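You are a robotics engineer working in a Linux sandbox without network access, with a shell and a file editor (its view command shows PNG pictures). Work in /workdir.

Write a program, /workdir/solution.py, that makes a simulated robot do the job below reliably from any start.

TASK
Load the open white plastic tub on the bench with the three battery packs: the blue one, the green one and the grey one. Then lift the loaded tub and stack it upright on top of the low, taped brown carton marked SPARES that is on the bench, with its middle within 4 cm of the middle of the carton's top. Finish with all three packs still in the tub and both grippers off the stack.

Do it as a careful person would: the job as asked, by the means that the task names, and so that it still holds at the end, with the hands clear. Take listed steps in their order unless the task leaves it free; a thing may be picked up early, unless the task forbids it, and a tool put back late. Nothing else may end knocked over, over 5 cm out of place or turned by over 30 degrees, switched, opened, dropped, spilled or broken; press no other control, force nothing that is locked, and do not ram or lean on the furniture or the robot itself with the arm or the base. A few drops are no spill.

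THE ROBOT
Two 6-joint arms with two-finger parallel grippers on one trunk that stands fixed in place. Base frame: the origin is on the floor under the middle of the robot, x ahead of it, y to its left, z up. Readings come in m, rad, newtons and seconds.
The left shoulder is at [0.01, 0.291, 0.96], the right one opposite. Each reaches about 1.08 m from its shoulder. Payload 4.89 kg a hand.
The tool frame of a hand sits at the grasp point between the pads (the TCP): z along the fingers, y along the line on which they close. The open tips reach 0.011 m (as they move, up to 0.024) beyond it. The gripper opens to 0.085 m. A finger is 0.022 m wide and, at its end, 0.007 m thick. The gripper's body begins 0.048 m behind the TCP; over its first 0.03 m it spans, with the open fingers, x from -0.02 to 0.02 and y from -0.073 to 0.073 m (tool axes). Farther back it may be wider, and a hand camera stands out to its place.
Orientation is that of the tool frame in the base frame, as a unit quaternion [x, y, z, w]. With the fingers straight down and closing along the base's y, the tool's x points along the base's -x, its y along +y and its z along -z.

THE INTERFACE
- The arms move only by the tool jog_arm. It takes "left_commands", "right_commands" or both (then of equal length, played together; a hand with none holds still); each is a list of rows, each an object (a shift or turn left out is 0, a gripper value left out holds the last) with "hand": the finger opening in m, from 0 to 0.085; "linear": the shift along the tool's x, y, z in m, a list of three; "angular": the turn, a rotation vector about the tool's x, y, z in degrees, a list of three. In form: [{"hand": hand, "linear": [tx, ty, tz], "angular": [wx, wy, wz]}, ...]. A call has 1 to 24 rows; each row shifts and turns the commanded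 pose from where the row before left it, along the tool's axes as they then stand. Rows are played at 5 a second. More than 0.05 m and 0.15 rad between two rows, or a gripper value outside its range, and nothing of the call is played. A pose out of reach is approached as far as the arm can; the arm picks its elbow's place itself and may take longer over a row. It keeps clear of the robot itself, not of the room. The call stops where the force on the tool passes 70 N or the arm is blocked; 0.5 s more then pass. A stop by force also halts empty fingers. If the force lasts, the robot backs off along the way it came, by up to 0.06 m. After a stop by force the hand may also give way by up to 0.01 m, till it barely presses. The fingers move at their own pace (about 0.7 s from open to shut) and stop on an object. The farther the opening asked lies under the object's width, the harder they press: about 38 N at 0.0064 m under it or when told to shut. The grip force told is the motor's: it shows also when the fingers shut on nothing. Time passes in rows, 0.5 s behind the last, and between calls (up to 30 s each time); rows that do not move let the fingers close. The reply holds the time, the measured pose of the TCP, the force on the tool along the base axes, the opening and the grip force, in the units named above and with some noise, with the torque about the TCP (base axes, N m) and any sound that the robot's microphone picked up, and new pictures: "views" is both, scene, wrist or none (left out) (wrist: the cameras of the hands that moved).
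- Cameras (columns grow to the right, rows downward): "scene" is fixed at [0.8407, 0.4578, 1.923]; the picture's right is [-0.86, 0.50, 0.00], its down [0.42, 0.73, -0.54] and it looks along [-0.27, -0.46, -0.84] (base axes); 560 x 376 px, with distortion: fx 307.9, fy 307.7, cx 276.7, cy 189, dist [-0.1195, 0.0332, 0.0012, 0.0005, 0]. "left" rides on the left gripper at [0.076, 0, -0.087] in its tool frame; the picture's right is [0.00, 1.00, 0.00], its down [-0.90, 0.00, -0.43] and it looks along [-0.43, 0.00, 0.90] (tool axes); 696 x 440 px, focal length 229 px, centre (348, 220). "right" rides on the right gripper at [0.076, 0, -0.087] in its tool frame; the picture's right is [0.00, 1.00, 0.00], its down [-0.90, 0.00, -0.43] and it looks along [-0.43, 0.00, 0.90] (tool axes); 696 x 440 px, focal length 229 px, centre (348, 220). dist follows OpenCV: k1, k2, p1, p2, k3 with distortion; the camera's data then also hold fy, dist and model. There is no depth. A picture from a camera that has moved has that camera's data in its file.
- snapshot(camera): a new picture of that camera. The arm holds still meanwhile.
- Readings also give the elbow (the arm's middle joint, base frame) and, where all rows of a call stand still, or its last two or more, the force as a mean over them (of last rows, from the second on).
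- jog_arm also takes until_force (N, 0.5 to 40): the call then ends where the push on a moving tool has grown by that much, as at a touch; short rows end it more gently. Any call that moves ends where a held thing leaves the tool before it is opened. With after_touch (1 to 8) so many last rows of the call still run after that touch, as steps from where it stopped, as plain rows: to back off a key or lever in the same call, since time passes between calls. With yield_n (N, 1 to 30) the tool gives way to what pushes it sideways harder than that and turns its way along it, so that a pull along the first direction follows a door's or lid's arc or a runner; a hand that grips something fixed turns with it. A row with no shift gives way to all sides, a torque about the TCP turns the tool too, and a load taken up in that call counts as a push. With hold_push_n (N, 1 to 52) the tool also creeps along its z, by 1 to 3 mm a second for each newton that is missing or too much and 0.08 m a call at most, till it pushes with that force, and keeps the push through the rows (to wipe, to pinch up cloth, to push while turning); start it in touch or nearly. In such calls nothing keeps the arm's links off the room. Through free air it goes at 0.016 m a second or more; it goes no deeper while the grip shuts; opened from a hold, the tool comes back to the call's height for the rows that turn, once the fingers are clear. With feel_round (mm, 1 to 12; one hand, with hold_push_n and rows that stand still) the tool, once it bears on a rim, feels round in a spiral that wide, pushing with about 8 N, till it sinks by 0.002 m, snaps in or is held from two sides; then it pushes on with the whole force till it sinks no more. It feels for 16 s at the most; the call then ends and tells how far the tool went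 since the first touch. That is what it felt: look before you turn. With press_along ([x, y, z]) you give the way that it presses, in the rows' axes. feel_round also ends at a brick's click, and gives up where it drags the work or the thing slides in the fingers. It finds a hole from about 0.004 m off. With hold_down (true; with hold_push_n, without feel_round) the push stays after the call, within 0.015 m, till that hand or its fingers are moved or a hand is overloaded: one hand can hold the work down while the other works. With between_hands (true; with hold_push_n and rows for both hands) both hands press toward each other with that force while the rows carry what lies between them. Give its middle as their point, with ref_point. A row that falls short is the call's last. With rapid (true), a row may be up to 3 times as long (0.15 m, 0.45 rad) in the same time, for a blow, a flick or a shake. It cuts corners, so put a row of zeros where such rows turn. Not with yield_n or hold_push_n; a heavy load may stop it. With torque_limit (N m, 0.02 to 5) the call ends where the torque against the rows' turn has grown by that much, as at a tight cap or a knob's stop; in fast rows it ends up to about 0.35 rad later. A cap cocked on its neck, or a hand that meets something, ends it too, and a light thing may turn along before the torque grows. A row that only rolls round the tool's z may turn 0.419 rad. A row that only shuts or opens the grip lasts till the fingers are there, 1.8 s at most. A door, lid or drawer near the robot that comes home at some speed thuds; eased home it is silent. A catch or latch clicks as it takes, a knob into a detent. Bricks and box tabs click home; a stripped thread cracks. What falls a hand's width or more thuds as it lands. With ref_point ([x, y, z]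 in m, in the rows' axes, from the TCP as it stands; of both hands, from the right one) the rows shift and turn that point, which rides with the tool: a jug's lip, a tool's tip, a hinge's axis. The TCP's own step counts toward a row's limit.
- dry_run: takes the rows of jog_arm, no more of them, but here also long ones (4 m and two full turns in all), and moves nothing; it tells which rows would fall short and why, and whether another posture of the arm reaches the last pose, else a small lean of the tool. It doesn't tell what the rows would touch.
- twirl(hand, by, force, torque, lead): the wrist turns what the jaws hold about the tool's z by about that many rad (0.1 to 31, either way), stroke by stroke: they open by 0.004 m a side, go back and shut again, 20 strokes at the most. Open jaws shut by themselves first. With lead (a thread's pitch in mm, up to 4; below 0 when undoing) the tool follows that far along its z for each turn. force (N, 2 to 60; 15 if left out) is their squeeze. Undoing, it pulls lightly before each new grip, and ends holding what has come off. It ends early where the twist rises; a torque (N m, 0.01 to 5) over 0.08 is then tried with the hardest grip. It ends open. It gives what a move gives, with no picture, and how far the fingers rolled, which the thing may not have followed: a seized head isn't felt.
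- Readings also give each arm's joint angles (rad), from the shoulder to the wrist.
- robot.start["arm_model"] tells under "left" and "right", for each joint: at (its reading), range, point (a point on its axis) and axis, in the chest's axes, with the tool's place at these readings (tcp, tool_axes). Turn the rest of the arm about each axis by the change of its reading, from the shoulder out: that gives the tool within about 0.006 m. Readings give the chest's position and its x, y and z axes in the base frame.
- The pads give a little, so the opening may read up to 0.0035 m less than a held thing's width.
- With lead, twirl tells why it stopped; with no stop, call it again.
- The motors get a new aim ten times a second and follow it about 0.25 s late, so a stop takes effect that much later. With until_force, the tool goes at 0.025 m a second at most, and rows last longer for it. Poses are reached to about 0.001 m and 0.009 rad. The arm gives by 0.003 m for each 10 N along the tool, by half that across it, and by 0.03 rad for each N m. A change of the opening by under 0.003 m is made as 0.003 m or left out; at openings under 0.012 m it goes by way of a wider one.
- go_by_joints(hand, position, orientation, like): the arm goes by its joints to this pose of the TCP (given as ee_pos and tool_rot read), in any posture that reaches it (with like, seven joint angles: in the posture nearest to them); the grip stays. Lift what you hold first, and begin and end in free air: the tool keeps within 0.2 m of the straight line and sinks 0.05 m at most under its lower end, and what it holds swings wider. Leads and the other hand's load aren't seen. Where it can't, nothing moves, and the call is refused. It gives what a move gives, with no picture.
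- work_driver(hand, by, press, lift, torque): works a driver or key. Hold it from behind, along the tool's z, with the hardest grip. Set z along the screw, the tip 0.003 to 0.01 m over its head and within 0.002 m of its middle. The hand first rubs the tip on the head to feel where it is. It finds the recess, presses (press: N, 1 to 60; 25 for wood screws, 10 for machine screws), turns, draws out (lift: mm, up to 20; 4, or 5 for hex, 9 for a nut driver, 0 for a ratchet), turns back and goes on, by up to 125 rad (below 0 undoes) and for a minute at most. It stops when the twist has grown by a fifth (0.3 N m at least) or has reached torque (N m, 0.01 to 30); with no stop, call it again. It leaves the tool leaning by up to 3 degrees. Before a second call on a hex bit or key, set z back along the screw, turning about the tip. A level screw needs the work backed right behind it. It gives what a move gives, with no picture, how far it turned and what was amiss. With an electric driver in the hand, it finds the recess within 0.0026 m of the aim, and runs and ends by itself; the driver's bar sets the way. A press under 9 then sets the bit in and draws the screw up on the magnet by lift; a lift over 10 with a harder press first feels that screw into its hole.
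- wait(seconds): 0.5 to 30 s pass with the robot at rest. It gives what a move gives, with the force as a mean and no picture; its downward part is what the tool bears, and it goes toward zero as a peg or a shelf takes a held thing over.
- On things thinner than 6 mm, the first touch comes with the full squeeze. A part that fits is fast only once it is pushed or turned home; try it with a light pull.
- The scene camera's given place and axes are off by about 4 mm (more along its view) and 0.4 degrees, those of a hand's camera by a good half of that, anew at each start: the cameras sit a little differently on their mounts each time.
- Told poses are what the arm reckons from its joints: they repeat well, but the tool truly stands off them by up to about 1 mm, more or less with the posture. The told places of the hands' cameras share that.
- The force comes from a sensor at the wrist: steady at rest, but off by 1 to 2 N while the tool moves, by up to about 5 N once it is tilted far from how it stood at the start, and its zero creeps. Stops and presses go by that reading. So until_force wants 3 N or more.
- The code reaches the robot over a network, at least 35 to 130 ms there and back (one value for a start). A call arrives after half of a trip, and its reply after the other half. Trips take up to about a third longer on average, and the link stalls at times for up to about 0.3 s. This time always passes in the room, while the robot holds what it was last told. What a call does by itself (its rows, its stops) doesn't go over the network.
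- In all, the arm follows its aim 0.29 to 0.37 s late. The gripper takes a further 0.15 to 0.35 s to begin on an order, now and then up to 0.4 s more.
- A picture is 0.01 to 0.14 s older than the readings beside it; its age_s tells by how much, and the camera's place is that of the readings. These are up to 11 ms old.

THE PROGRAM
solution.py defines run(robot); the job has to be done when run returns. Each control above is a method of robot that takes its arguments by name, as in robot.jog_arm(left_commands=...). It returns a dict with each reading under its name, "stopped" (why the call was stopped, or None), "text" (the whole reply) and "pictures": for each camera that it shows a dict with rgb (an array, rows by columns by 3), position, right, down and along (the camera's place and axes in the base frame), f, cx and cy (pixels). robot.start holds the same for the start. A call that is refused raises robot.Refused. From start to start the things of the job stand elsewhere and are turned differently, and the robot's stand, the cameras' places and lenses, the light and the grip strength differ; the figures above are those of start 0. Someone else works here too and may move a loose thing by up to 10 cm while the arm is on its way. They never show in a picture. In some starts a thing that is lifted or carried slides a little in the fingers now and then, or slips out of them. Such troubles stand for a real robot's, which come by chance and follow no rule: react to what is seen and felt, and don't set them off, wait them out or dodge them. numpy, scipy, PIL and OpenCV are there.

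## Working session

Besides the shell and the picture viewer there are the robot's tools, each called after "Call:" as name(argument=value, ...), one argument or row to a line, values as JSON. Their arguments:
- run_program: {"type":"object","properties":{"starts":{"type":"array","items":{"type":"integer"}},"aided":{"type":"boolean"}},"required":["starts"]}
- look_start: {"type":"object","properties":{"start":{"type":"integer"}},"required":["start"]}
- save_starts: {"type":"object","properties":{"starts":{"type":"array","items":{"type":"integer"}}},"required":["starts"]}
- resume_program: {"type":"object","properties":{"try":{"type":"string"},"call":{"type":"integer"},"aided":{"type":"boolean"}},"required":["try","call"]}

Start 0 reads:
t: 0.0
left_ee_pos: [0.3519, 0.1635, 1.3186]
left_tool_rot: [0.0, 1.0, 0.0, 0.001]
left_force: [0.0, 0.0, 0.0]
left_moment: [0.0, 0.0, 0.0]
left_opening: 0.0853
left_gripper_force: 0.1
left_joint angles: [0.368, -0.194, 0.0, 1.278, 1.086, 1.571, 0.368]
left_elbow: [-0.019, 0.443, 1.3772]
right_ee_pos: [0.3743, -0.1032, 1.2911]
right_tool_rot: [0.0, 1.0, 0.001, 0.001]
right_force: [0.0, 0.0, 0.0]
right_moment: [0.0, 0.0, 0.0]
right_opening: 0.0853
right_gripper_force: 0.0
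right_joint angles: [0.483, -0.087, 0.0, 1.267, 1.182, 1.571, 0.483]
right_elbow: [0.024, -0.431, 1.3831]
chest position: [-0.0, -0.0001, 0.9598]
chest axes: [[1.0, -0.0002, 0.0], [0.0002, 1.0, 0.0], [0.0, 0.0, 1.0]]
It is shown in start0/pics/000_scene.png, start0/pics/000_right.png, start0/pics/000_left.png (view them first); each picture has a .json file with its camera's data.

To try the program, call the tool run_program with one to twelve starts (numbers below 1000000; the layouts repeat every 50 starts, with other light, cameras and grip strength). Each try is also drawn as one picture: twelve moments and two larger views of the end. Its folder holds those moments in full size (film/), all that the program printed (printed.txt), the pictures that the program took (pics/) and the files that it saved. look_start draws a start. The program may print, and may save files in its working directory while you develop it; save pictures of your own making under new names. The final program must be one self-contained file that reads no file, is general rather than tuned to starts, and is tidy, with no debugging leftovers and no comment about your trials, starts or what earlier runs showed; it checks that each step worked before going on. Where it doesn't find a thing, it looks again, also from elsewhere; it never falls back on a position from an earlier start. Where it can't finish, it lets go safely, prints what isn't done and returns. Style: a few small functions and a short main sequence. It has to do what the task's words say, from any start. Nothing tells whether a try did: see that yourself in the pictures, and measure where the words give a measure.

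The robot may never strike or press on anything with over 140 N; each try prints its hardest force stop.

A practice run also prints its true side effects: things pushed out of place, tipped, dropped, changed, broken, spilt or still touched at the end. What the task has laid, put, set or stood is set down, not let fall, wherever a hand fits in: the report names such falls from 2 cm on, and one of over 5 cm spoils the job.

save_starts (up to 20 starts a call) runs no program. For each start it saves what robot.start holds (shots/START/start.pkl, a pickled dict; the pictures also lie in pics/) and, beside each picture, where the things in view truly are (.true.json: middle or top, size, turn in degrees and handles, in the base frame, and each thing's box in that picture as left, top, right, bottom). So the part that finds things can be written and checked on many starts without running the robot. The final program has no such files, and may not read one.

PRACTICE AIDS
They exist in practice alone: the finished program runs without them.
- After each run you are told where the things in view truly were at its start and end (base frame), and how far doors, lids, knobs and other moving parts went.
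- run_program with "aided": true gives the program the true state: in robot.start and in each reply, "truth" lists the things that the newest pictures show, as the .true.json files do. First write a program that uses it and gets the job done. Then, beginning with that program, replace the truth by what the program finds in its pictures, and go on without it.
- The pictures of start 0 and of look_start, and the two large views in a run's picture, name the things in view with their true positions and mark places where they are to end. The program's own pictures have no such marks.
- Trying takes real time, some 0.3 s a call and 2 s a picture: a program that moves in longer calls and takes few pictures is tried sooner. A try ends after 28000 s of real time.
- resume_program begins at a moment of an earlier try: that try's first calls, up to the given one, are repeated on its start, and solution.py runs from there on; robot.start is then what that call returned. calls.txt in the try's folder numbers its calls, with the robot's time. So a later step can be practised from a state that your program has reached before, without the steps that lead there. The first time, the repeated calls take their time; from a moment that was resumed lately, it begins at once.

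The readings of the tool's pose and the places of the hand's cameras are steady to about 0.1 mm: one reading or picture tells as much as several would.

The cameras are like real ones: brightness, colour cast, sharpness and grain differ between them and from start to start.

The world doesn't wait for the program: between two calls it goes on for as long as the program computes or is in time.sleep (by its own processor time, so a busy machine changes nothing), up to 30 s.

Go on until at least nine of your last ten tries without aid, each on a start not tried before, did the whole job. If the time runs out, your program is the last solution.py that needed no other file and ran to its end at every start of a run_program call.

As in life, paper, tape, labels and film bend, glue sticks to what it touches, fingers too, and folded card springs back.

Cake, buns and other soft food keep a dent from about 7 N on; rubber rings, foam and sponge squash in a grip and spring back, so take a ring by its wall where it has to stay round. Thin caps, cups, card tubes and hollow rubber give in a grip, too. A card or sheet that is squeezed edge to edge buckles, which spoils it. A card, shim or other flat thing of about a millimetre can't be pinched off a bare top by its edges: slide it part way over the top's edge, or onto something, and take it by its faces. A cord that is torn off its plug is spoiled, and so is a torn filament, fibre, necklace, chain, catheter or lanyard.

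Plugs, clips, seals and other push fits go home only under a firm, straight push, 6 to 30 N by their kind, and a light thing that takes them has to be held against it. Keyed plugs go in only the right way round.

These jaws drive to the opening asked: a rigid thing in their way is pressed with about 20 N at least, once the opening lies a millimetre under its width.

```bash
cd /workdir; ls -laR . | head -50; cat start0/pics/*.json
```

```text
.:
total 16
drwxr-xr-x  4 agent agent 4096 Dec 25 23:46 .
drwxr-xr-x 22 root  root  4096 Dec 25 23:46 ..
drwxr-xr-x  2 agent agent 4096 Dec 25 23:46 pics
drwxr-xr-x  3 agent agent 4096 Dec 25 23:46 start0

./pics:
total 8
drwxr-xr-x 2 agent agent 4096 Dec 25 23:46 .
drwxr-xr-x 4 agent agent 4096 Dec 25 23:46 ..

./start0:
total 12
drwxr-xr-x 3 agent agent 4096 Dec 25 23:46 .
drwxr-xr-x 4 agent agent 4096 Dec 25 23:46 ..
drwxr-xr-x 2 agent agent 4096 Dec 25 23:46 pics

./start0/pics:
total 1148
drwxr-xr-x 2 agent agent   4096 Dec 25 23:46 .
drwxr-xr-x 3 agent agent   4096 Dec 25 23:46 ..
-rw-r--r-- 1 agent agent    192 Jan  1  1970 000_left.json
-rw-r--r-- 1 agent agent 436639 Jan  1  1970 000_left.png
-rw-r--r-- 1 agent agent    195 Jan  1  1970 000_right.json
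-rw-r--r-- 1 agent agent 359014 Jan  1  1970 000_right.png
-rw-r--r-- 1 agent agent    274 Jan  1  1970 000_scene.json
-rw-r--r-- 1 agent agent 355340 Jan  1  1970 000_scene.png
{"position": [0.276, 0.1637, 1.4063], "right": [0.0006, 1.0, 0.0006], "down": [0.902, -0.0008, 0.4315], "along": [0.4315, 0.0004, -0.902], "f": 228.6, "cx": 348.0, "cy": 220.0, "age_s": 0.139}{"position": [0.2978, -0.1029, 1.3779], "right": [0.0001, 1.0, 0.0021], "down": [0.9021, -0.001, 0.4316], "along": [0.4316, 0.0019, -0.9021], "f": 228.6, "cx": 348.0, "cy": 220.0, "age_s": 0.119}{"position": [0.8407, 0.4578, 1.923], "right": [-0.8644, 0.5027, 0.0], "down": [0.4242, 0.7293, -0.5368], "along": [-0.2699, -0.464, -0.8437], "f": 307.9, "cx": 276.7, "cy": 189.0, "fy": 307.7, "dist": [-0.1195, 0.0332, 0.0012, 0.0005, 0], "model": "radial", "age_s": 0.122}
```

View /workdir/start0/pics/000_scene.png

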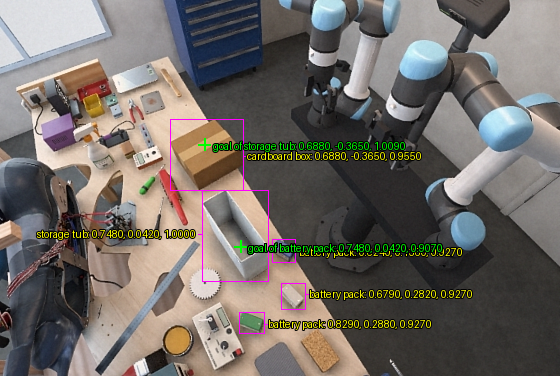

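View /workdir/start0/pics/000_right.png

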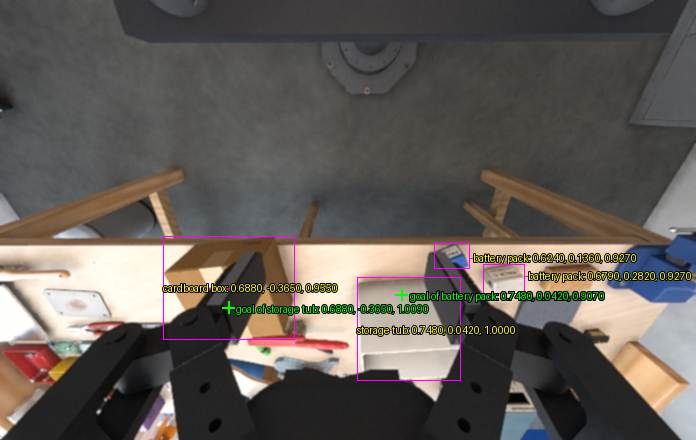

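View /workdir/start0/pics/000_left.png

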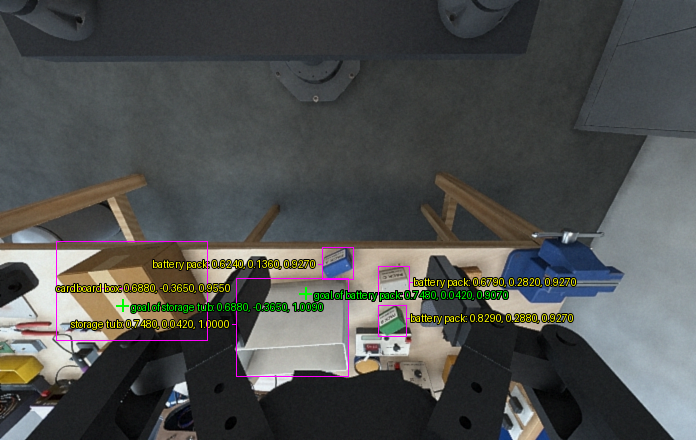

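Call:
save_starts(
  starts=[0,1,2,3,4,5,6,7,8,9,10,11,12,13,14,15,16,17,18,19],
)

```text
shots/0: start.pkl, pics/000_scene.true.json, pics/000_right.true.json, pics/000_left.true.json
shots/1: start.pkl, pics/000_scene.true.json, pics/000_right.true.json, pics/000_left.true.json
shots/2: start.pkl, pics/000_scene.true.json, pics/000_right.true.json, pics/000_left.true.json
shots/3: start.pkl, pics/000_scene.true.json, pics/000_right.true.json, pics/000_left.true.json
shots/4: start.pkl, pics/000_scene.true.json, pics/000_right.true.json, pics/000_left.true.json
shots/5: start.pkl, pics/000_scene.true.json, pics/000_right.true.json, pics/000_left.true.json
shots/6: start.pkl, pics/000_scene.true.json, pics/000_right.true.json, pics/000_left.true.json
shots/7: start.pkl, pics/000_scene.true.json, pics/000_right.true.json, pics/000_left.true.json
shots/8: start.pkl, pics/000_scene.true.json, pics/000_right.true.json, pics/000_left.true.json
shots/9: start.pkl, pics/000_scene.true.json, pics/000_right.true.json, pics/000_left.true.json
shots/10: start.pkl, pics/000_scene.true.json, pics/000_right.true.json, pics/000_left.true.json
shots/11: start.pkl, pics/000_scene.true.json, pics/000_right.true.json, pics/000_left.true.json
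shots/12: start.pkl, pics/000_scene.true.json, pics/000_right.true.json, pics/000_left.true.json
shots/13: start.pkl, pics/000_scene.true.json, pics/000_right.true.json, pics/000_left.true.json
shots/14: start.pkl, pics/000_scene.true.json, pics/000_right.true.json, pics/000_left.true.json
shots/15: start.pkl, pics/000_scene.true.json, pics/000_right.true.json, pics/000_left.true.json
shots/16: start.pkl, pics/000_scene.true.json, pics/000_right.true.json, pics/000_left.true.json
shots/17: start.pkl, pics/000_scene.true.json, pics/000_right.true.json, pics/000_left.true.json
shots/18: start.pkl, pics/000_scene.true.json, pics/000_right.true.json, pics/000_left.true.json
shots/19: start.pkl, pics/000_scene.true.json, pics/000_right.true.json, pics/000_left.true.json
```

```bash
cd /workdir; nproc; free -g; python3 -c "
import numpy, scipy, cv2, PIL, sys; print(sys.version, numpy.__version__, scipy.__version__, cv2.__version__, PIL.__version__)"; pip list 2>/dev/null | head -50
```

```text
2
               total        used        free      shared  buff/cache   available
Mem:               3           0           3           0           0           3
Swap:              0           0           0
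3.13.15 (main, Aug  5 2026, 12:25:43) [GCC 15.3.0] 2.3.5 1.16.1 4.12.0 12.3.0
```

```bash
cd /workdir; ls shots/0 shots/0/pics; cat shots/0/pics/000_scene.true.json; echo; python3 -c "
import pickle
s=pickle.load(open('shots/0/start.pkl','rb'))
for k,v in s.items():
    if k=='pictures':
        for c,p in v.items():
            print(c,{a:(b if a!='rgb' else b.shape) for a,b in p.items()})
    else: print(k,repr(v))
"
```

```text
shots/0:
pics
start.pkl

shots/0/pics:
000_left.json
000_left.png
000_left.true.json
000_right.json
000_right.png
000_right.true.json
000_scene.json
000_scene.png
000_scene.true.json
{"time_s": 0.0, "things": [{"name": "battery pack", "centre": [0.624, 0.136, 0.927], "size": [0.07, 0.036, 0.055], "yaw": -63.0, "tilt": 0, "foot_top_z": [0.9, 0.955], "box": [272, 239, 295, 262]}, {"name": "storage tub", "centre": [0.748, 0.042, 1.0], "size": [0.235, 0.09, 0.2], "yaw": 95.0, "tilt": 0, "foot_top_z": [0.9, 1.1], "box": [202, 190, 268, 281]}, {"name": "battery pack", "centre": [0.829, 0.288, 0.927], "size": [0.07, 0.036, 0.055], "yaw": 130.0, "tilt": 0, "foot_top_z": [0.9, 0.955], "box": [239, 312, 264, 333]}, {"name": "battery pack", "centre": [0.679, 0.282, 0.927], "size": [0.07, 0.036, 0.055], "yaw": -77.0, "tilt": 0, "foot_top_z": [0.9, 0.955], "box": [281, 283, 305, 309]}, {"name": "cardboard box", "centre": [0.688, -0.365, 0.955], "size": [0.2, 0.21, 0.11], "yaw": -83.0, "tilt": 0, "foot_top_z": [0.9, 1.01], "box": [170, 119, 243, 190]}]}
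stopped None
text 't: 0.0\nleft_ee_pos: [0.3519, 0.1635, 1.3186]\nleft_tool_rot: [0.0, 1.0, 0.0, 0.001]\nleft_force: [0.0, 0.0, 0.0]\nleft_moment: [0.0, 0.0, 0.0]\nleft_opening: 0.0853\nleft_gripper_force: 0.1\nleft_joint angles: [0.368, -0.194, 0.0, 1.278, 1.086, 1.571, 0.368]\nleft_elbow: [-0.019, 0.443, 1.3772]\nright_ee_pos: [0.3743, -0.1032, 1.2911]\nright_tool_rot: [0.0, 1.0, 0.001, 0.001]\nright_force: [0.0, 0.0, 0.0]\nright_moment: [0.0, 0.0, 0.0]\nright_opening: 0.0853\nright_gripper_force: 0.0\nright_joint angles: [0.483, -0.087, 0.0, 1.267, 1.182, 1.571, 0.483]\nright_elbow: [0.024, -0.431, 1.3831]\nchest position: [-0.0, -0.0001, 0.9598]\nchest axes: [[1.0, -0.0002, 0.0], [0.0002, 1.0, 0.0], [0.0, 0.0, 1.0]]'
t 0.0
left_ee_pos [0.3519, 0.1635, 1.3186]
left_tool_rot [0.0, 1.0, 0.0, 0.001]
left_force [0.0, 0.0, 0.0]
left_moment [0.0, 0.0, 0.0]
left_opening 0.0853
left_gripper_force 0.1
left_joint angles [0.368, -0.194, 0.0, 1.278, 1.086, 1.571, 0.368]
left_elbow [-0.019, 0.443, 1.3772]
right_ee_pos [0.3743, -0.1032, 1.2911]
right_tool_rot [0.0, 1.0, 0.001, 0.001]
right_force [0.0, 0.0, 0.0]
right_moment [0.0, 0.0, 0.0]
right_opening 0.0853
right_gripper_force 0.0
right_joint angles [0.483, -0.087, 0.0, 1.267, 1.182, 1.571, 0.483]
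right_elbow [0.024, -0.431, 1.3831]
chest position [-0.0, -0.0001, 0.9598]
chest axes [[1.0, -0.0002, 0.0], [0.0002, 1.0, 0.0], [0.0, 0.0, 1.0]]
scene {'position': array([0.8407, 0.4578, 1.923 ]), 'right': array([-0.8644,  0.5027,  0.    ]), 'down': array([ 0.4242,  0.7293, -0.5368]), 'along': array([-0.2699, -0.464 , -0.8437]), 'f': 307.9, 'cx': 276.7, 'cy': 189.0, 'fy': 307.7, 'dist': array([-0.1195,  0.0332,  0.0012,  0.0005,  0.    ]), 'model': 'radial', 'age_s': 0.122, 'rgb': (376, 560, 3)}
right {'position': array([ 0.2978, -0.1029,  1.3779]), 'right': array([1.0e-04, 1.0e+00, 2.1e-03]), 'down': array([ 0.9021, -0.001 ,  0.4316]), 'along': array([ 0.4316,  0.0019, -0.9021]), 'f': 228.6, 'cx': 348.0, 'cy': 220.0, 'age_s': 0.119, 'rgb': (440, 696, 3)}
left {'position': array([0.276 , 0.1637, 1.4063]), 'right': array([6.e-04, 1.e+00, 6.e-04]), 'down': array([ 9.020e-01, -8.000e-04,  4.315e-01]), 'along': array([ 4.315e-01,  4.000e-04, -9.020e-01]), 'f': 228.6, 'cx': 348.0, 'cy': 220.0, 'age_s': 0.139, 'rgb': (440, 696, 3)}
arm_model {'left': {'at': [0.36844, -0.19426, 0.0, 1.27793, 1.08507, 1.57062, 0.36826], 'range': [[-2.96706, 2.96706], [-1.65806, 1.95477], [0.0, 0.0], [0.03491, 2.86234], [-1.15192, 4.76475], [-2.96706, 2.96706], [-3.05433, 3.05433]], 'point': [[0.06, 0.42, 0.0], [0.0103, 0.2913, 0.0], [0.0103, 0.2913, 0.0], [-0.0191, 0.443, 0.417], [0.3041, 0.3182, 0.6005], [0.2584, 0.1998, 0.6005], [0.3518, 0.1637, 0.5006]], 'axis': [[0.0, 0.0, -1.0], [0.3602, 0.9329, 0.0], [0.0, 0.0, 0.0], [0.3602, 0.9329, 0.0], [-0.3602, -0.9329, 0.0], [0.9329, -0.3602, 0.0014], [-0.0013, 0.0006, 1.0]], 'slides': [False, False, False, False, False, False, False], 'tcp': [0.3519, 0.1636, 0.3586], 'tool_axes': [[-1.0, 0.0003, -0.0013], [0.0003, 1.0, -0.0006], [0.0013, -0.0006, -1.0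]]}, 'right': {'at': [0.48415, -0.08727, 0.0, 1.26659, 1.18106, 1.57062, 0.48381], 'range': [[-2.96706, 2.96706], [-1.65806, 1.95477], [0.0, 0.0], [0.03491, 2.86234], [-1.15192, 4.76475], [-2.96706, 2.96706], [-3.05433, 3.05433]], 'point': [[0.06, -0.42, 0.0], [-0.0042, -0.2979, 0.0], [-0.0042, -0.2979, 0.0], [0.024, -0.431, 0.4234], [0.3447, -0.2624, 0.5729], [0.2856, -0.15, 0.5729], [0.3742, -0.1034, 0.4731]], 'axis': [[0.0, 0.0, 1.0], [-0.4654, 0.8851, 0.0], [0.0, 0.0, 0.0], [-0.4654, 0.8851, 0.0], [0.4654, -0.8851, 0.0], [-0.8851, -0.4654, -0.0018], [0.0015, 0.0011, -1.0]], 'slides': [False, False, False, False, False, False, False], 'tcp': [0.3744, -0.1032, 0.3311], 'tool_axes': [[-1.0, -0.0002, -0.0015], [-0.0002, 1.0, 0.0011], [0.0015, 0.0011, -1.0]]}}
```

Call:
save_starts(
  starts=[20,21,22,23,24,25,26,27,28,29,30,31,32,33,34,35,36,37,38,39],
)

```text
shots/20: start.pkl, pics/000_scene.true.json, pics/000_right.true.json, pics/000_left.true.json
shots/21: start.pkl, pics/000_scene.true.json, pics/000_right.true.json, pics/000_left.true.json
shots/22: start.pkl, pics/000_scene.true.json, pics/000_right.true.json, pics/000_left.true.json
shots/23: start.pkl, pics/000_scene.true.json, pics/000_right.true.json, pics/000_left.true.json
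shots/24: start.pkl, pics/000_scene.true.json, pics/000_right.true.json, pics/000_left.true.json
shots/25: start.pkl, pics/000_scene.true.json, pics/000_right.true.json, pics/000_left.true.json
shots/26: start.pkl, pics/000_scene.true.json, pics/000_right.true.json, pics/000_left.true.json
shots/27: start.pkl, pics/000_scene.true.json, pics/000_right.true.json, pics/000_left.true.json
shots/28: start.pkl, pics/000_scene.true.json, pics/000_right.true.json, pics/000_left.true.json
shots/29: start.pkl, pics/000_scene.true.json, pics/000_right.true.json, pics/000_left.true.json
shots/30: start.pkl, pics/000_scene.true.json, pics/000_right.true.json, pics/000_left.true.json
shots/31: start.pkl, pics/000_scene.true.json, pics/000_right.true.json, pics/000_left.true.json
shots/32: start.pkl, pics/000_scene.true.json, pics/000_right.true.json, pics/000_left.true.json
shots/33: start.pkl, pics/000_scene.true.json, pics/000_right.true.json, pics/000_left.true.json
shots/34: start.pkl, pics/000_scene.true.json, pics/000_right.true.json, pics/000_left.true.json
shots/35: start.pkl, pics/000_scene.true.json, pics/000_right.true.json, pics/000_left.true.json
shots/36: start.pkl, pics/000_scene.true.json, pics/000_right.true.json, pics/000_left.true.json
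shots/37: start.pkl, pics/000_scene.true.json, pics/000_right.true.json, pics/000_left.true.json
shots/38: start.pkl, pics/000_scene.true.json, pics/000_right.true.json, pics/000_left.true.json
shots/39: start.pkl, pics/000_scene.true.json, pics/000_right.true.json, pics/000_left.true.json
```

```bash
cd /workdir; cat > summ.py <<'E'
import json,pickle,sys,glob,os,numpy as np
for s in sorted(int(x) for x in os.listdir('shots')):
    st=pickle.load(open(f'shots/{s}/start.pkl','rb'))
    th={}
    for c in ('scene','left','right'):
        for t in json.load(open(f'shots/{s}/pics/000_{c}.true.json'))['things']:
            th.setdefault((t['name'],tuple(t['centre'])),[t,[]])[1].append(c[0])
    print('==',s,'cam',st['pictures']['scene']['position'],st['pictures']['scene']['along'],st['pictures']['scene']['f'],st['pictures']['scene']['rgb'].shape,'L',st['left_ee_pos'],'R',st['right_ee_pos'])
    for k,(t,c) in sorted(th.items()):
        print('   ',t['name'],t['centre'],t['size'],t['yaw'],t['tilt'],t['foot_top_z'],''.join(c))
E
python3 summ.py | head -130
```

```text
== 0 cam [0.8407 0.4578 1.923 ] [-0.2699 -0.464  -0.8437] 307.9 (376, 560, 3) L [0.3519, 0.1635, 1.3186] R [0.3743, -0.1032, 1.2911]
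    battery pack [0.624, 0.136, 0.927] [0.07, 0.036, 0.055] -63.0 0 [0.9, 0.955] slr
    battery pack [0.679, 0.282, 0.927] [0.07, 0.036, 0.055] -77.0 0 [0.9, 0.955] slr
    battery pack [0.829, 0.288, 0.927] [0.07, 0.036, 0.055] 130.0 0 [0.9, 0.955] slr
    cardboard box [0.688, -0.365, 0.955] [0.2, 0.21, 0.11] -83.0 0 [0.9, 1.01] slr
    storage tub [0.748, 0.042, 1.0] [0.235, 0.09, 0.2] 95.0 0 [0.9, 1.1] slr
== 1 cam [0.8049 0.7365 2.1045] [-0.1869 -0.62   -0.762 ] 437.1 (376, 560, 3) L [0.3654, 0.132, 1.2912] R [0.3399, -0.1875, 1.3122]
    battery pack [0.634, 0.059, 0.927] [0.07, 0.036, 0.055] -116.0 0 [0.9, 0.955] slr
    battery pack [0.668, 0.231, 0.927] [0.07, 0.036, 0.055] -88.0 0 [0.9, 0.955] slr
    battery pack [0.777, 0.185, 0.927] [0.07, 0.036, 0.055] 66.0 0 [0.9, 0.955] slr
    cardboard box [0.69, -0.444, 0.955] [0.2, 0.21, 0.11] -97.0 0 [0.9, 1.01] slr
    storage tub [0.656, -0.182, 1.0] [0.235, 0.09, 0.2] 81.0 0 [0.9, 1.1] slr
== 2 cam [ 1.0797 -0.5936  1.8216] [-0.4766  0.4549 -0.7523] 345.4 (376, 560, 3) L [0.3559, 0.1546, 1.2908] R [0.3754, -0.0985, 1.2916]
    battery pack [0.607, 0.306, 0.927] [0.07, 0.036, 0.055] 179.0 0 [0.9, 0.955] slr
    battery pack [0.672, 0.2, 0.927] [0.07, 0.036, 0.055] 61.0 0 [0.9, 0.955] slr
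    battery pack [0.777, 0.324, 0.927] [0.07, 0.036, 0.055] -4.0 0 [0.9, 0.955] slr
    cardboard box [0.636, -0.399, 0.955] [0.2, 0.21, 0.11] 81.0 0 [0.9, 1.01] slr
    storage tub [0.685, 0.001, 1.0] [0.235, 0.09, 0.2] -64.0 0 [0.9, 1.1] slr
== 3 cam [1.4502 0.1771 2.1343] [-0.626  -0.1844 -0.7577] 454.8 (376, 560, 3) L [0.3486, 0.171, 1.2906] R [0.3467, -0.1739, 1.2907]
    battery pack [0.688, 0.232, 0.927] [0.07, 0.036, 0.055] 51.0 0 [0.9, 0.955] slr
    battery pack [0.731, 0.336, 0.927] [0.07, 0.036, 0.055] -17.0 0 [0.9, 0.955] slr
    battery pack [0.775, 0.193, 0.927] [0.07, 0.036, 0.055] -117.0 0 [0.9, 0.955] slr
    cardboard box [0.72, -0.37, 0.955] [0.2, 0.21, 0.11] -90.0 0 [0.9, 1.01] slr
    storage tub [0.71, -0.108, 1.0] [0.235, 0.09, 0.2] -140.0 0 [0.9, 1.1] slr
== 4 cam [ 1.312  -0.6718  2.1253] [-0.525   0.3777 -0.7627] 454.8 (376, 560, 3) L [0.364, 0.1351, 1.2917] R [0.3521, -0.1634, 1.2907]
    battery pack [0.636, 0.348, 0.927] [0.07, 0.036, 0.055] -157.0 0 [0.9, 0.955] slr
    battery pack [0.663, 0.12, 0.927] [0.07, 0.036, 0.055] -121.0 0 [0.9, 0.955] slr
    battery pack [0.733, 0.24, 0.927] [0.07, 0.036, 0.055] -151.0 0 [0.9, 0.955] slr
    cardboard box [0.65, -0.452, 0.955] [0.2, 0.21, 0.11] 174.0 0 [0.9, 1.01] slr
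    storage tub [0.658, -0.059, 1.0] [0.235, 0.09, 0.2] 115.0 0 [0.9, 1.1] slr
== 5 cam [ 1.3487 -0.4902  2.1543] [-0.5196  0.312  -0.7954] 454.8 (376, 560, 3) L [0.3708, 0.1153, 1.2911] R [0.3527, -0.163, 1.2911]
    battery pack [0.652, 0.246, 0.927] [0.07, 0.036, 0.055] -8.0 0 [0.9, 0.955] slr
    battery pack [0.727, 0.324, 0.927] [0.07, 0.036, 0.055] -153.0 0 [0.9, 0.955] slr
    battery pack [0.768, 0.192, 0.927] [0.07, 0.036, 0.055] -152.0 0 [0.9, 0.955] slr
    cardboard box [0.709, -0.348, 0.955] [0.2, 0.21, 0.11] -104.0 0 [0.9, 1.01] slr
    storage tub [0.722, -0.135, 1.0] [0.235, 0.09, 0.2] 172.0 0 [0.9, 1.1] slr
== 6 cam [ 1.2182 -0.4737  1.7534] [-0.661   0.3366 -0.6706] 379.9 (376, 560, 3) L [0.3816, 0.0706, 1.3456] R [0.3769, -0.2883, 1.2909]
    battery pack [0.543, 0.058, 0.927] [0.07, 0.036, 0.055] -81.0 0 [0.9, 0.955] slr
    battery pack [0.579, 0.299, 0.927] [0.07, 0.036, 0.055] -63.0 0 [0.9, 0.955] slr
    battery pack [0.662, 0.135, 0.927] [0.07, 0.036, 0.055] 59.0 0 [0.9, 0.955] slr
    cardboard box [0.614, -0.453, 0.955] [0.2, 0.21, 0.11] 86.0 0 [0.9, 1.01] slr
    storage tub [0.603, -0.244, 1.0] [0.235, 0.09, 0.2] 175.0 0 [0.9, 1.1] slr
== 7 cam [0.9068 0.3922 1.8883] [-0.3399 -0.4602 -0.8201] 317.8 (376, 560, 3) L [0.3668, 0.1263, 1.2907] R [0.3714, -0.1115, 1.291]
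    battery pack [0.579, 0.214, 0.927] [0.07, 0.036, 0.055] 85.0 0 [0.9, 0.955] slr
    battery pack [0.668, 0.209, 0.927] [0.07, 0.036, 0.055] 5.0 0 [0.9, 0.955] slr
    battery pack [0.75, 0.272, 0.927] [0.07, 0.036, 0.055] 172.0 0 [0.9, 0.955] slr
    cardboard box [0.646, -0.396, 0.955] [0.2, 0.21, 0.11] -85.0 0 [0.9, 1.01] slr
    storage tub [0.62, -0.07, 1.0] [0.235, 0.09, 0.2] -93.0 0 [0.9, 1.1] slr
== 8 cam [1.2164 0.0782 1.9379] [-0.5844 -0.1017 -0.805 ] 392.9 (376, 560, 3) L [0.3598, 0.1452, 1.3508] R [0.3612, -0.1421, 1.33]
    battery pack [0.635, 0.386, 0.927] [0.07, 0.036, 0.055] -78.0 0 [0.9, 0.955] slr
    battery pack [0.812, 0.288, 0.927] [0.07, 0.036, 0.055] 59.0 0 [0.9, 0.955] slr
    battery pack [0.818, 0.374, 0.927] [0.07, 0.036, 0.055] 27.0 0 [0.9, 0.955] slr
    cardboard box [0.673, -0.406, 0.955] [0.2, 0.21, 0.11] 179.0 0 [0.9, 1.01] slr
    storage tub [0.715, -0.085, 1.0] [0.235, 0.09, 0.2] 10.0 0 [0.9, 1.1] slr
== 9 cam [ 0.8203 -0.5504  1.9399] [-0.2735  0.4328 -0.859 ] 295.6 (376, 560, 3) L [0.3378, 0.1919, 1.3443] R [0.372, -0.1092, 1.3136]
    battery pack [0.622, 0.225, 0.927] [0.07, 0.036, 0.055] -29.0 0 [0.9, 0.955] slr
    battery pack [0.642, 0.33, 0.927] [0.07, 0.036, 0.055] -144.0 0 [0.9, 0.955] slr
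    battery pack [0.784, 0.302, 0.927] [0.07, 0.036, 0.055] 169.0 0 [0.9, 0.955] slr
    cardboard box [0.644, -0.352, 0.955] [0.2, 0.21, 0.11] 167.0 0 [0.9, 1.01] slr
    storage tub [0.639, -0.029, 1.0] [0.235, 0.09, 0.2] -49.0 0 [0.9, 1.1] slr
== 10 cam [0.7415 0.6047 1.8067] [-0.2465 -0.6151 -0.7489] 342.6 (376, 560, 3) L [0.3467, 0.1741, 1.2907] R [0.3602, -0.1441, 1.2905]
    battery pack [0.609, 0.314, 0.927] [0.07, 0.036, 0.055] 152.0 0 [0.9, 0.955] slr
    battery pack [0.614, 0.158, 0.927] [0.07, 0.036, 0.055] -138.0 0 [0.9, 0.955] slr
    battery pack [0.714, 0.165, 0.927] [0.07, 0.036, 0.055] 9.0 0 [0.9, 0.955] slr
    cardboard box [0.646, -0.311, 0.955] [0.2, 0.21, 0.11] 97.0 0 [0.9, 1.01] slr
    storage tub [0.656, -0.045, 1.0] [0.235, 0.09, 0.2] -98.0 0 [0.9, 1.1] slr
== 11 cam [ 1.0994 -0.2866  1.937 ] [-0.4874  0.2086 -0.8479] 373.0 (376, 560, 3) L [0.372, 0.1101, 1.2907] R [0.3511, -0.1645, 1.2904]
    battery pack [0.684, 0.081, 0.927] [0.07, 0.036, 0.055] -44.0 0 [0.9, 0.955] slr
    battery pack [0.708, 0.279, 0.927] [0.07, 0.036, 0.055] 88.0 0 [0.9, 0.955] slr
    battery pack [0.769, 0.121, 0.927] [0.07, 0.036, 0.055] -95.0 0 [0.9, 0.955] slr
    cardboard box [0.684, -0.385, 0.955] [0.2, 0.21, 0.11] -85.0 0 [0.9, 1.01] slr
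    storage tub [0.707, -0.091, 1.0] [0.235, 0.09, 0.2] 180.0 0 [0.9, 1.1] slr
== 12 cam [0.8074 0.5222 1.8295] [-0.2607 -0.5803 -0.7715] 314.2 (376, 560, 3) L [0.3598, 0.1456, 1.3533] R [0.3607, -0.1432, 1.323]
    battery pack [0.678, 0.243, 0.927] [0.07, 0.036, 0.055] 31.0 0 [0.9, 0.955] slr
    battery pack [0.737, 0.095, 0.927] [0.07, 0.036, 0.055] 145.0 0 [0.9, 0.955] slr
    battery pack [0.833, 0.24, 0.927] [0.07, 0.036, 0.055] 178.0 0 [0.9, 0.955] slr
    cardboard box [0.702, -0.441, 0.955] [0.2, 0.21, 0.11] 17.0 0 [0.9, 1.01] slr
    storage tub [0.683, -0.087, 1.0] [0.235, 0.09, 0.2] -104.0 0 [0.9, 1.1] slr
== 13 cam [ 0.9773 -0.3515  1.9232] [-0.3945  0.3347 -0.8558] 337.4 (376, 560, 3) L [0.3568, 0.1528, 1.3295] R [0.3651, -0.1318, 1.2907]
    battery pack [0.571, 0.058, 0.927] [0.07, 0.036, 0.055] -79.0 0 [0.9, 0.955] slr
    battery pack [0.732, 0.22, 0.927] [0.07, 0.036, 0.055] 169.0 0 [0.9, 0.955] slr
    battery pack [0.749, 0.347, 0.927] [0.07, 0.036, 0.055] 153.0 0 [0.9, 0.955] slr
    cardboard box [0.643, -0.274, 0.955] [0.2, 0.21, 0.11] -7.0 0 [0.9, 1.01] slr
    storage tub [0.673, -0.051, 1.0] [0.235, 0.09, 0.2] -5.0 0 [0.9, 1.1] slr
== 14 cam [0.744  0.6676 2.1993] [-0.1752 -0.541  -0.8225] 431.2 (376, 560, 3) L [0.3736, 0.1043, 1.2914] R [0.3431, -0.1827, 1.2913]
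    battery pack [0.599, 0.273, 0.927] [0.07, 0.036, 0.055] 54.0 0 [0.9, 0.955] slr
    battery pack [0.653, 0.058, 0.927] [0.07, 0.036, 0.055] 82.0 0 [0.9, 0.955] slr
    battery pack [0.701, 0.259, 0.927] [0.07, 0.036, 0.055] -12.0 0 [0.9, 0.955] slr
    cardboard box [0.642, -0.418, 0.955] [0.2, 0.21, 0.11] -95.0 0 [0.9, 1.01] slr
    storage tub [0.667, -0.149, 1.0] [0.235, 0.09, 0.2] 92.0 0 [0.9, 1.1] slr
== 15 cam [0.4707 0.8573 2.0118] [-0.007  -0.7285 -0.685 ] 416.9 (376, 560, 3) L [0.3567, 0.1524, 1.2912] R [0.3499, -0.1679, 1.3342]
    battery pack [0.533, 0.231, 0.927] [0.07, 0.036, 0.055] -100.0 0 [0.9, 0.955] slr
    battery pack [0.599, 0.234, 0.927] [0.07, 0.036, 0.055] -99.0 0 [0.9, 0.955] slr
    battery pack [0.649, 0.154, 0.927] [0.07, 0.036, 0.055] -17.0 0 [0.9, 0.955] slr
    cardboard box [0.601, -0.513, 0.955] [0.2, 0.21, 0.11] -161.0 0 [0.9, 1.01] slr
    storage tub [0.582, -0.02, 1.0] [0.235, 0.09, 0.2] -94.0 0 [0.9, 1.1] slr
== 16 cam [ 1.2897 -0.4265  1.7898] [-0.6911  0.2472 -0.6791] 387.2 (376, 560, 3) L [0.3743, 0.1032, 1.2912] R [0.4112, -0.2368, 1.2909]
    battery pack [0.618, 0.259, 0.927] [0.07, 0.036, 0.055] -171.0 0 [0.9, 0.955] slr
    battery pack [0.717, -0.033, 0.927] [0.07, 0.036, 0.055] 99.0 0 [0.9, 0.955] slr
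    battery pack [0.754, 0.046, 0.927] [0.07, 0.036, 0.055] -179.0 0 [0.9, 0.955] slr
    cardboard box [0.663, -0.502, 0.955] [0.2, 0.21, 0.11] 83.0 0 [0.9, 1.01] slr
    storage tub [0.644, -0.17, 1.0] [0.235, 0.09, 0.2] -16.0 0 [0.9, 1.1] slr
== 17 cam [0.984  0.691  2.1423] [-0.3297 -0.5179 -0.7894] 423.2 (376, 560, 3) L [0.3518, 0.1636, 1.2911] R [0.3499, -0.1678, 1.2911]
    battery pack [0.596, 0.314, 0.927] [0.07, 0.036, 0.055] 49.0 0 [0.9, 0.955] slr
    battery pack [0.71, 0.165, 0.927] [0.07, 0.036, 0.055] -145.0 0 [0.9, 0.955] slr
    battery pack [0.744, 0.315, 0.927] [0.07, 0.036, 0.055] -29.0 0 [0.9, 0.955] slr
    cardboard box [0.67, -0.37, 0.955] [0.2, 0.21, 0.11] -90.0 0 [0.9, 1.01] slr
    storage tub [0.66, -0.127, 1.0] [0.235, 0.09, 0.2] 65.0 0 [0.9, 1.1] slr
== 18 cam [0.5973 0.7364 1.7126] [-0.1018 -0.7237 -0.6826] 323.4 (376, 560, 3) L [0.3426, 0.1819, 1.3357] R [0.3765, -0.0925, 1.3508]
    battery pack [0.604, 0.232, 0.927] [0.07, 0.036, 0.055] 167.0 0 [0.9, 0.955] slr
    battery pack [0.683, 0.365, 0.927] [0.07, 0.036, 0.055] -166.0 0 [0.9, 0.955] slr
    battery pack [0.7, 0.212, 0.927] [0.07, 0.036, 0.055] -100.0 0 [0.9, 0.955] slr
    cardboard box [0.597, -0.243, 0.955] [0.2, 0.21, 0.11] 89.0 0 [0.9, 1.01] slr
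    storage tub [0.662, 0.015, 1.0] [0.235, 0.09, 0.2] 104.0 0 [0.9, 1.1] slr
== 19 cam [0.8207 0.6919 1.7008] [-0.3478 -0.6888 -0.636 ] 323.2 (376, 560, 3) L [0.3261, 0.2103, 1.3118] R [0.3741, -0.1021, 1.2908]
    battery pack [0.573, 0.342, 0.927] [0.07, 0.036, 0.055] -31.0 0 [0.9, 0.955] slr
    battery pack [0.614, 0.18, 0.927] [0.07, 0.036, 0.055] -93.0 0 [0.9, 0.955] slr
    battery pack [0.744, 0.272, 0.927] [0.07, 0.036, 0.055] 90.0 0 [0.9, 0.955] slr
    cardboard box [0.605, -0.488, 0.955] [0.2, 0.21, 0.11] 168.0 0 [0.9, 1.01] slr
    storage tub [0.533, 0.041, 1.0] [0.235, 0.09, 0.2] -90.0 0 [0.9, 1.1] slr
== 20 cam [0.5293 0.6581 1.8374] [ 0.0718 -0.6733 -0.7359] 307.0 (376, 560, 3) L [0.3483, 0.1711, 1.2907] R [0.3678, -0.1234, 1.2907]
    battery pack [0.633, 0.34, 0.927] [0.07, 0.036, 0.055] 155.0 0 [0.9, 0.955] slr
    battery pack [0.662, 0.196, 0.927] [0.07, 0.036, 0.055] 140.0 0 [0.9, 0.955] slr
    battery pack [0.741, 0.328, 0.927] [0.07, 0.036, 0.055] 156.0 0 [0.9, 0.955] slr
    cardboard box [0.709, -0.454, 0.955] [0.2, 0.21, 0.11] -76.0 0 [0.9, 1.01] slr
    storage tub [0.68, 0.002, 1.0] [0.235, 0.09, 0.2] 104.0 0 [0.9, 1.1] slr
== 21 cam [0.7258 0.4203 1.9545] [-0.1674 -0.4745 -0.8642] 308.7 (376, 560, 3) L [0.3709, 0.1131, 1.3158] R [0.348, -0.1717, 1.2908]
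    battery pack [0.674, 0.124, 0.927] [0.07, 0.036, 0.055] 91.0 0 [0.9, 0.955] slr
    battery pack [0.738, 0.158, 0.927] [0.07, 0.036, 0.055] 74.0 0 [0.9, 0.955] slr
    battery pack [0.83, 0.246, 0.927] [0.07, 0.036, 0.055] 62.0 0 [0.9, 0.955] slr
```

```bash
cd /workdir; python3 summ.py | tail -n +130 | cut -c1-110; python3 - <<'E'
from PIL import Image
for k in range(0,40,10):
    pass
for k in range(0,36,9):
    im=Image.new('RGB',(560*3,376*3))
    for i in range(9):
        im.paste(Image.open(f'shots/{k+i}/pics/000_scene.png'),(560*(i%3),376*(i//3)))
    im.save(f'/tmp/m{k}.png')
E
```

```text
    battery pack [0.83, 0.246, 0.927] [0.07, 0.036, 0.055] 62.0 0 [0.9, 0.955] slr
    cardboard box [0.684, -0.43, 0.955] [0.2, 0.21, 0.11] 99.0 0 [0.9, 1.01] slr
    storage tub [0.722, -0.069, 1.0] [0.235, 0.09, 0.2] -56.0 0 [0.9, 1.1] slr
== 22 cam [1.5377 0.0438 2.0133] [-0.7302 -0.0658 -0.6801] 454.8 (376, 560, 3) L [0.3452, 0.1778, 1.3463] R [0
    battery pack [0.661, 0.221, 0.927] [0.07, 0.036, 0.055] -124.0 0 [0.9, 0.955] slr
    battery pack [0.684, 0.322, 0.927] [0.07, 0.036, 0.055] 117.0 0 [0.9, 0.955] slr
    battery pack [0.782, 0.285, 0.927] [0.07, 0.036, 0.055] -108.0 0 [0.9, 0.955] slr
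    cardboard box [0.653, -0.292, 0.955] [0.2, 0.21, 0.11] 110.0 0 [0.9, 1.01] slr
    storage tub [0.67, -0.031, 1.0] [0.235, 0.09, 0.2] 6.0 0 [0.9, 1.1] slr
== 23 cam [ 1.1778 -0.4543  1.8031] [-0.5685  0.3497 -0.7446] 346.6 (376, 560, 3) L [0.3503, 0.1677, 1.2914] R
    battery pack [0.647, 0.276, 0.927] [0.07, 0.036, 0.055] 12.0 0 [0.9, 0.955] slr
    battery pack [0.655, 0.16, 0.927] [0.07, 0.036, 0.055] 18.0 0 [0.9, 0.955] slr
    battery pack [0.745, 0.212, 0.927] [0.07, 0.036, 0.055] -82.0 0 [0.9, 0.955] slr
    cardboard box [0.691, -0.356, 0.955] [0.2, 0.21, 0.11] -106.0 0 [0.9, 1.01] slr
    storage tub [0.703, -0.046, 1.0] [0.235, 0.09, 0.2] -50.0 0 [0.9, 1.1] slr
== 24 cam [1.1098 0.1796 1.8222] [-0.5095 -0.3505 -0.7858] 362.6 (376, 560, 3) L [0.3816, 0.0699, 1.2904] R [0
    battery pack [0.694, 0.071, 0.927] [0.07, 0.036, 0.055] 89.0 0 [0.9, 0.955] slr
    battery pack [0.737, -0.027, 0.927] [0.07, 0.036, 0.055] 9.0 0 [0.9, 0.955] slr
    battery pack [0.784, 0.136, 0.927] [0.07, 0.036, 0.055] -177.0 0 [0.9, 0.955] slr
    cardboard box [0.72, -0.42, 0.955] [0.2, 0.21, 0.11] -90.0 0 [0.9, 1.01] slr
    storage tub [0.699, -0.17, 1.0] [0.235, 0.09, 0.2] 31.0 0 [0.9, 1.1] slr
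== 25 cam [0.3731 0.7302 2.1851] [ 0.2195 -0.5756 -0.7877] 418.8 (376, 560, 3) L [0.3657, 0.1298, 1.2907] R [0
    battery pack [0.613, 0.288, 0.927] [0.07, 0.036, 0.055] -26.0 0 [0.9, 0.955] slr
    battery pack [0.722, 0.18, 0.927] [0.07, 0.036, 0.055] -134.0 0 [0.9, 0.955] slr
    battery pack [0.74, 0.308, 0.927] [0.07, 0.036, 0.055] 24.0 0 [0.9, 0.955] slr
    cardboard box [0.648, -0.461, 0.955] [0.2, 0.21, 0.11] 67.0 0 [0.9, 1.01] slr
    storage tub [0.643, -0.078, 1.0] [0.235, 0.09, 0.2] -47.0 0 [0.9, 1.1] slr
== 26 cam [ 0.5201 -0.7141  1.8925] [-0.0174  0.5832 -0.8121] 322.1 (376, 560, 3) L [0.3635, 0.1354, 1.2912] R
    battery pack [0.579, 0.351, 0.927] [0.07, 0.036, 0.055] -135.0 0 [0.9, 0.955] slr
    battery pack [0.603, 0.241, 0.927] [0.07, 0.036, 0.055] 11.0 0 [0.9, 0.955] slr
    battery pack [0.655, 0.136, 0.927] [0.07, 0.036, 0.055] -158.0 0 [0.9, 0.955] slr
    cardboard box [0.608, -0.405, 0.955] [0.2, 0.21, 0.11] 1.0 0 [0.9, 1.01] slr
    storage tub [0.574, -0.072, 1.0] [0.235, 0.09, 0.2] 94.0 0 [0.9, 1.1] slr
== 27 cam [1.3918 0.6196 1.9167] [-0.5939 -0.5013 -0.6293] 454.8 (376, 560, 3) L [0.3502, 0.1663, 1.3423] R [0
    battery pack [0.628, 0.289, 0.927] [0.07, 0.036, 0.055] -144.0 0 [0.9, 0.955] slr
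    battery pack [0.719, 0.171, 0.927] [0.07, 0.036, 0.055] 80.0 0 [0.9, 0.955] slr
    battery pack [0.805, 0.21, 0.927] [0.07, 0.036, 0.055] -143.0 0 [0.9, 0.955] slr
    cardboard box [0.717, -0.354, 0.955] [0.2, 0.21, 0.11] 87.0 0 [0.9, 1.01] slr
    storage tub [0.712, -0.031, 1.0] [0.235, 0.09, 0.2] -158.0 0 [0.9, 1.1] slr
== 28 cam [ 1.216  -0.0171  1.8878] [-0.6522 -0.0387 -0.7571] 412.7 (376, 560, 3) L [0.3438, 0.1795, 1.2907] R
    battery pack [0.719, 0.258, 0.927] [0.07, 0.036, 0.055] -104.0 0 [0.9, 0.955] slr
    battery pack [0.749, 0.133, 0.927] [0.07, 0.036, 0.055] 27.0 0 [0.9, 0.955] slr
    battery pack [0.788, 0.302, 0.927] [0.07, 0.036, 0.055] 85.0 0 [0.9, 0.955] slr
    cardboard box [0.645, -0.354, 0.955] [0.2, 0.21, 0.11] -158.0 0 [0.9, 1.01] slr
    storage tub [0.662, -0.105, 1.0] [0.235, 0.09, 0.2] -1.0 0 [0.9, 1.1] slr
== 29 cam [0.6504 0.7099 2.1827] [-0.0884 -0.5834 -0.8074] 408.4 (376, 560, 3) L [0.3533, 0.1604, 1.3549] R [0
    battery pack [0.612, 0.217, 0.927] [0.07, 0.036, 0.055] -83.0 0 [0.9, 0.955] slr
    battery pack [0.627, 0.1, 0.927] [0.07, 0.036, 0.055] 71.0 0 [0.9, 0.955] slr
    battery pack [0.754, 0.26, 0.927] [0.07, 0.036, 0.055] -107.0 0 [0.9, 0.955] slr
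    cardboard box [0.648, -0.454, 0.955] [0.2, 0.21, 0.11] 156.0 0 [0.9, 1.01] slr
    storage tub [0.708, -0.083, 1.0] [0.235, 0.09, 0.2] 101.0 0 [0.9, 1.1] slr
== 30 cam [0.6647 0.7479 1.654 ] [-0.1151 -0.7879 -0.6049] 327.0 (376, 560, 3) L [0.353, 0.1624, 1.3208] R [0.
    battery pack [0.586, 0.319, 0.927] [0.07, 0.036, 0.055] 87.0 0 [0.9, 0.955] slr
    battery pack [0.636, 0.211, 0.927] [0.07, 0.036, 0.055] -71.0 0 [0.9, 0.955] slr
    battery pack [0.791, 0.272, 0.927] [0.07, 0.036, 0.055] 75.0 0 [0.9, 0.955] slr
    cardboard box [0.671, -0.412, 0.955] [0.2, 0.21, 0.11] 84.0 0 [0.9, 1.01] slr
    storage tub [0.596, 0.02, 1.0] [0.235, 0.09, 0.2] 94.0 0 [0.9, 1.1] slr
== 31 cam [ 0.4177 -0.7106  1.9013] [ 0.2264  0.5737 -0.7872] 376.2 (376, 560, 3) L [0.353, 0.1621, 1.2912] R 
    battery pack [0.628, 0.153, 0.927] [0.07, 0.036, 0.055] -71.0 0 [0.9, 0.955] slr
    battery pack [0.718, 0.195, 0.927] [0.07, 0.036, 0.055] -14.0 0 [0.9, 0.955] slr
    battery pack [0.759, 0.275, 0.927] [0.07, 0.036, 0.055] 175.0 0 [0.9, 0.955] slr
    cardboard box [0.647, -0.402, 0.955] [0.2, 0.21, 0.11] -24.0 0 [0.9, 1.01] slr
    storage tub [0.658, -0.081, 1.0] [0.235, 0.09, 0.2] 57.0 0 [0.9, 1.1] slr
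== 32 cam [1.1033 0.1782 1.8343] [-0.5527 -0.2998 -0.7776] 382.1 (376, 560, 3) L [0.3652, 0.1306, 1.3244] R [0
    battery pack [0.581, 0.003, 0.927] [0.07, 0.036, 0.055] -175.0 0 [0.9, 0.955] slr
    battery pack [0.643, 0.154, 0.927] [0.07, 0.036, 0.055] -29.0 0 [0.9, 0.955] slr
    battery pack [0.728, 0.203, 0.927] [0.07, 0.036, 0.055] -69.0 0 [0.9, 0.955] slr
    cardboard box [0.67, -0.37, 0.955] [0.2, 0.21, 0.11] -90.0 0 [0.9, 1.01] slr
    storage tub [0.675, -0.138, 1.0] [0.235, 0.09, 0.2] -143.0 0 [0.9, 1.1] slr
== 33 cam [ 1.3318 -0.2761  1.7416] [-0.7518  0.2099 -0.6251] 408.9 (376, 560, 3) L [0.384, 0.2789, 1.2918] R 
    battery pack [0.582, 0.404, 0.927] [0.07, 0.036, 0.055] 169.0 0 [0.9, 0.955] slr
    battery pack [0.646, 0.321, 0.927] [0.07, 0.036, 0.055] 84.0 0 [0.9, 0.955] slr
    battery pack [0.681, 0.199, 0.927] [0.07, 0.036, 0.055] 55.0 0 [0.9, 0.955] slr
    cardboard box [0.652, -0.352, 0.955] [0.2, 0.21, 0.11] 105.0 0 [0.9, 1.01] slr
    storage tub [0.644, 0.025, 1.0] [0.235, 0.09, 0.2] -16.0 0 [0.9, 1.1] slr
== 34 cam [ 1.2836 -0.3325  1.8138] [-0.736   0.1237 -0.6656] 424.4 (376, 560, 3) L [0.3639, 0.1348, 1.2904] R
    battery pack [0.538, 0.269, 0.927] [0.07, 0.036, 0.055] -144.0 0 [0.9, 0.955] slr
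    battery pack [0.561, 0.146, 0.927] [0.07, 0.036, 0.055] 2.0 0 [0.9, 0.955] slr
    battery pack [0.67, 0.069, 0.927] [0.07, 0.036, 0.055] 32.0 0 [0.9, 0.955] slr
    cardboard box [0.615, -0.549, 0.955] [0.2, 0.21, 0.11] -79.0 0 [0.9, 1.01] slr
    storage tub [0.601, -0.138, 1.0] [0.235, 0.09, 0.2] 147.0 0 [0.9, 1.1] slr
== 35 cam [0.7212 0.4386 1.8692] [-0.2498 -0.5365 -0.8061] 311.8 (376, 560, 3) L [0.3733, 0.105, 1.3497] R [0.
    battery pack [0.558, 0.162, 0.927] [0.07, 0.036, 0.055] -109.0 0 [0.9, 0.955] slr
    battery pack [0.703, 0.055, 0.927] [0.07, 0.036, 0.055] 63.0 0 [0.9, 0.955] slr
    battery pack [0.727, 0.208, 0.927] [0.07, 0.036, 0.055] 18.0 0 [0.9, 0.955] slr
    cardboard box [0.599, -0.484, 0.955] [0.2, 0.21, 0.11] 83.0 0 [0.9, 1.01] slr
    storage tub [0.649, -0.155, 1.0] [0.235, 0.09, 0.2] -116.0 0 [0.9, 1.1] slr
== 36 cam [ 0.7101 -0.689   1.962 ] [-0.1153  0.488  -0.8652] 316.9 (376, 560, 3) L [0.3555, 0.1566, 1.291] R 
    battery pack [0.694, 0.18, 0.927] [0.07, 0.036, 0.055] -178.0 0 [0.9, 0.955] slr
    battery pack [0.723, 0.301, 0.927] [0.07, 0.036, 0.055] 67.0 0 [0.9, 0.955] slr
    battery pack [0.803, 0.299, 0.927] [0.07, 0.036, 0.055] -63.0 0 [0.9, 0.955] slr
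    cardboard box [0.72, -0.437, 0.955] [0.2, 0.21, 0.11] -6.0 0 [0.9, 1.01] slr
    storage tub [0.78, -0.187, 1.0] [0.235, 0.09, 0.2] -93.0 0 [0.9, 1.1] slr
== 37 cam [1.1795 0.118  1.8323] [-0.6453 -0.2287 -0.7289] 378.6 (376, 560, 3) L [0.375, 0.1004, 1.2912] R [0.
    battery pack [0.561, 0.149, 0.927] [0.07, 0.036, 0.055] 119.0 0 [0.9, 0.955] slr
    battery pack [0.676, 0.148, 0.927] [0.07, 0.036, 0.055] -25.0 0 [0.9, 0.955] slr
    battery pack [0.692, 0.278, 0.927] [0.07, 0.036, 0.055] -156.0 0 [0.9, 0.955] slr
    cardboard box [0.612, -0.446, 0.955] [0.2, 0.21, 0.11] 6.0 0 [0.9, 1.01] slr
    storage tub [0.597, -0.211, 1.0] [0.235, 0.09, 0.2] 27.0 0 [0.9, 1.1] slr
== 38 cam [0.6888 0.9804 1.8815] [-0.1464 -0.7792 -0.6095] 447.0 (376, 560, 3) L [0.3686, 0.1226, 1.2909] R [0
    battery pack [0.577, -0.016, 0.927] [0.07, 0.036, 0.055] -167.0 0 [0.9, 0.955] slr
    battery pack [0.577, 0.286, 0.927] [0.07, 0.036, 0.055] -94.0 0 [0.9, 0.955] slr
    battery pack [0.726, 0.123, 0.927] [0.07, 0.036, 0.055] -118.0 0 [0.9, 0.955] slr
    cardboard box [0.638, -0.388, 0.955] [0.2, 0.21, 0.11] 12.0 0 [0.9, 1.01] slr
    storage tub [0.721, -0.082, 1.0] [0.235, 0.09, 0.2] 101.0 0 [0.9, 1.1] slr
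== 39 cam [ 0.876  -0.5693  1.8798] [-0.3083  0.4678 -0.8283] 319.1 (376, 560, 3) L [0.4107, 0.2375, 1.291] R 
    battery pack [0.69, 0.115, 0.927] [0.07, 0.036, 0.055] 62.0 0 [0.9, 0.955] slr
    battery pack [0.691, 0.336, 0.927] [0.07, 0.036, 0.055] -13.0 0 [0.9, 0.955] slr
    battery pack [0.766, 0.256, 0.927] [0.07, 0.036, 0.055] -139.0 0 [0.9, 0.955] slr
    cardboard box [0.658, -0.334, 0.955] [0.2, 0.21, 0.11] -85.0 0 [0.9, 1.01] slr
    storage tub [0.661, -0.062, 1.0] [0.235, 0.09, 0.2] 98.0 0 [0.9, 1.1] slr
```

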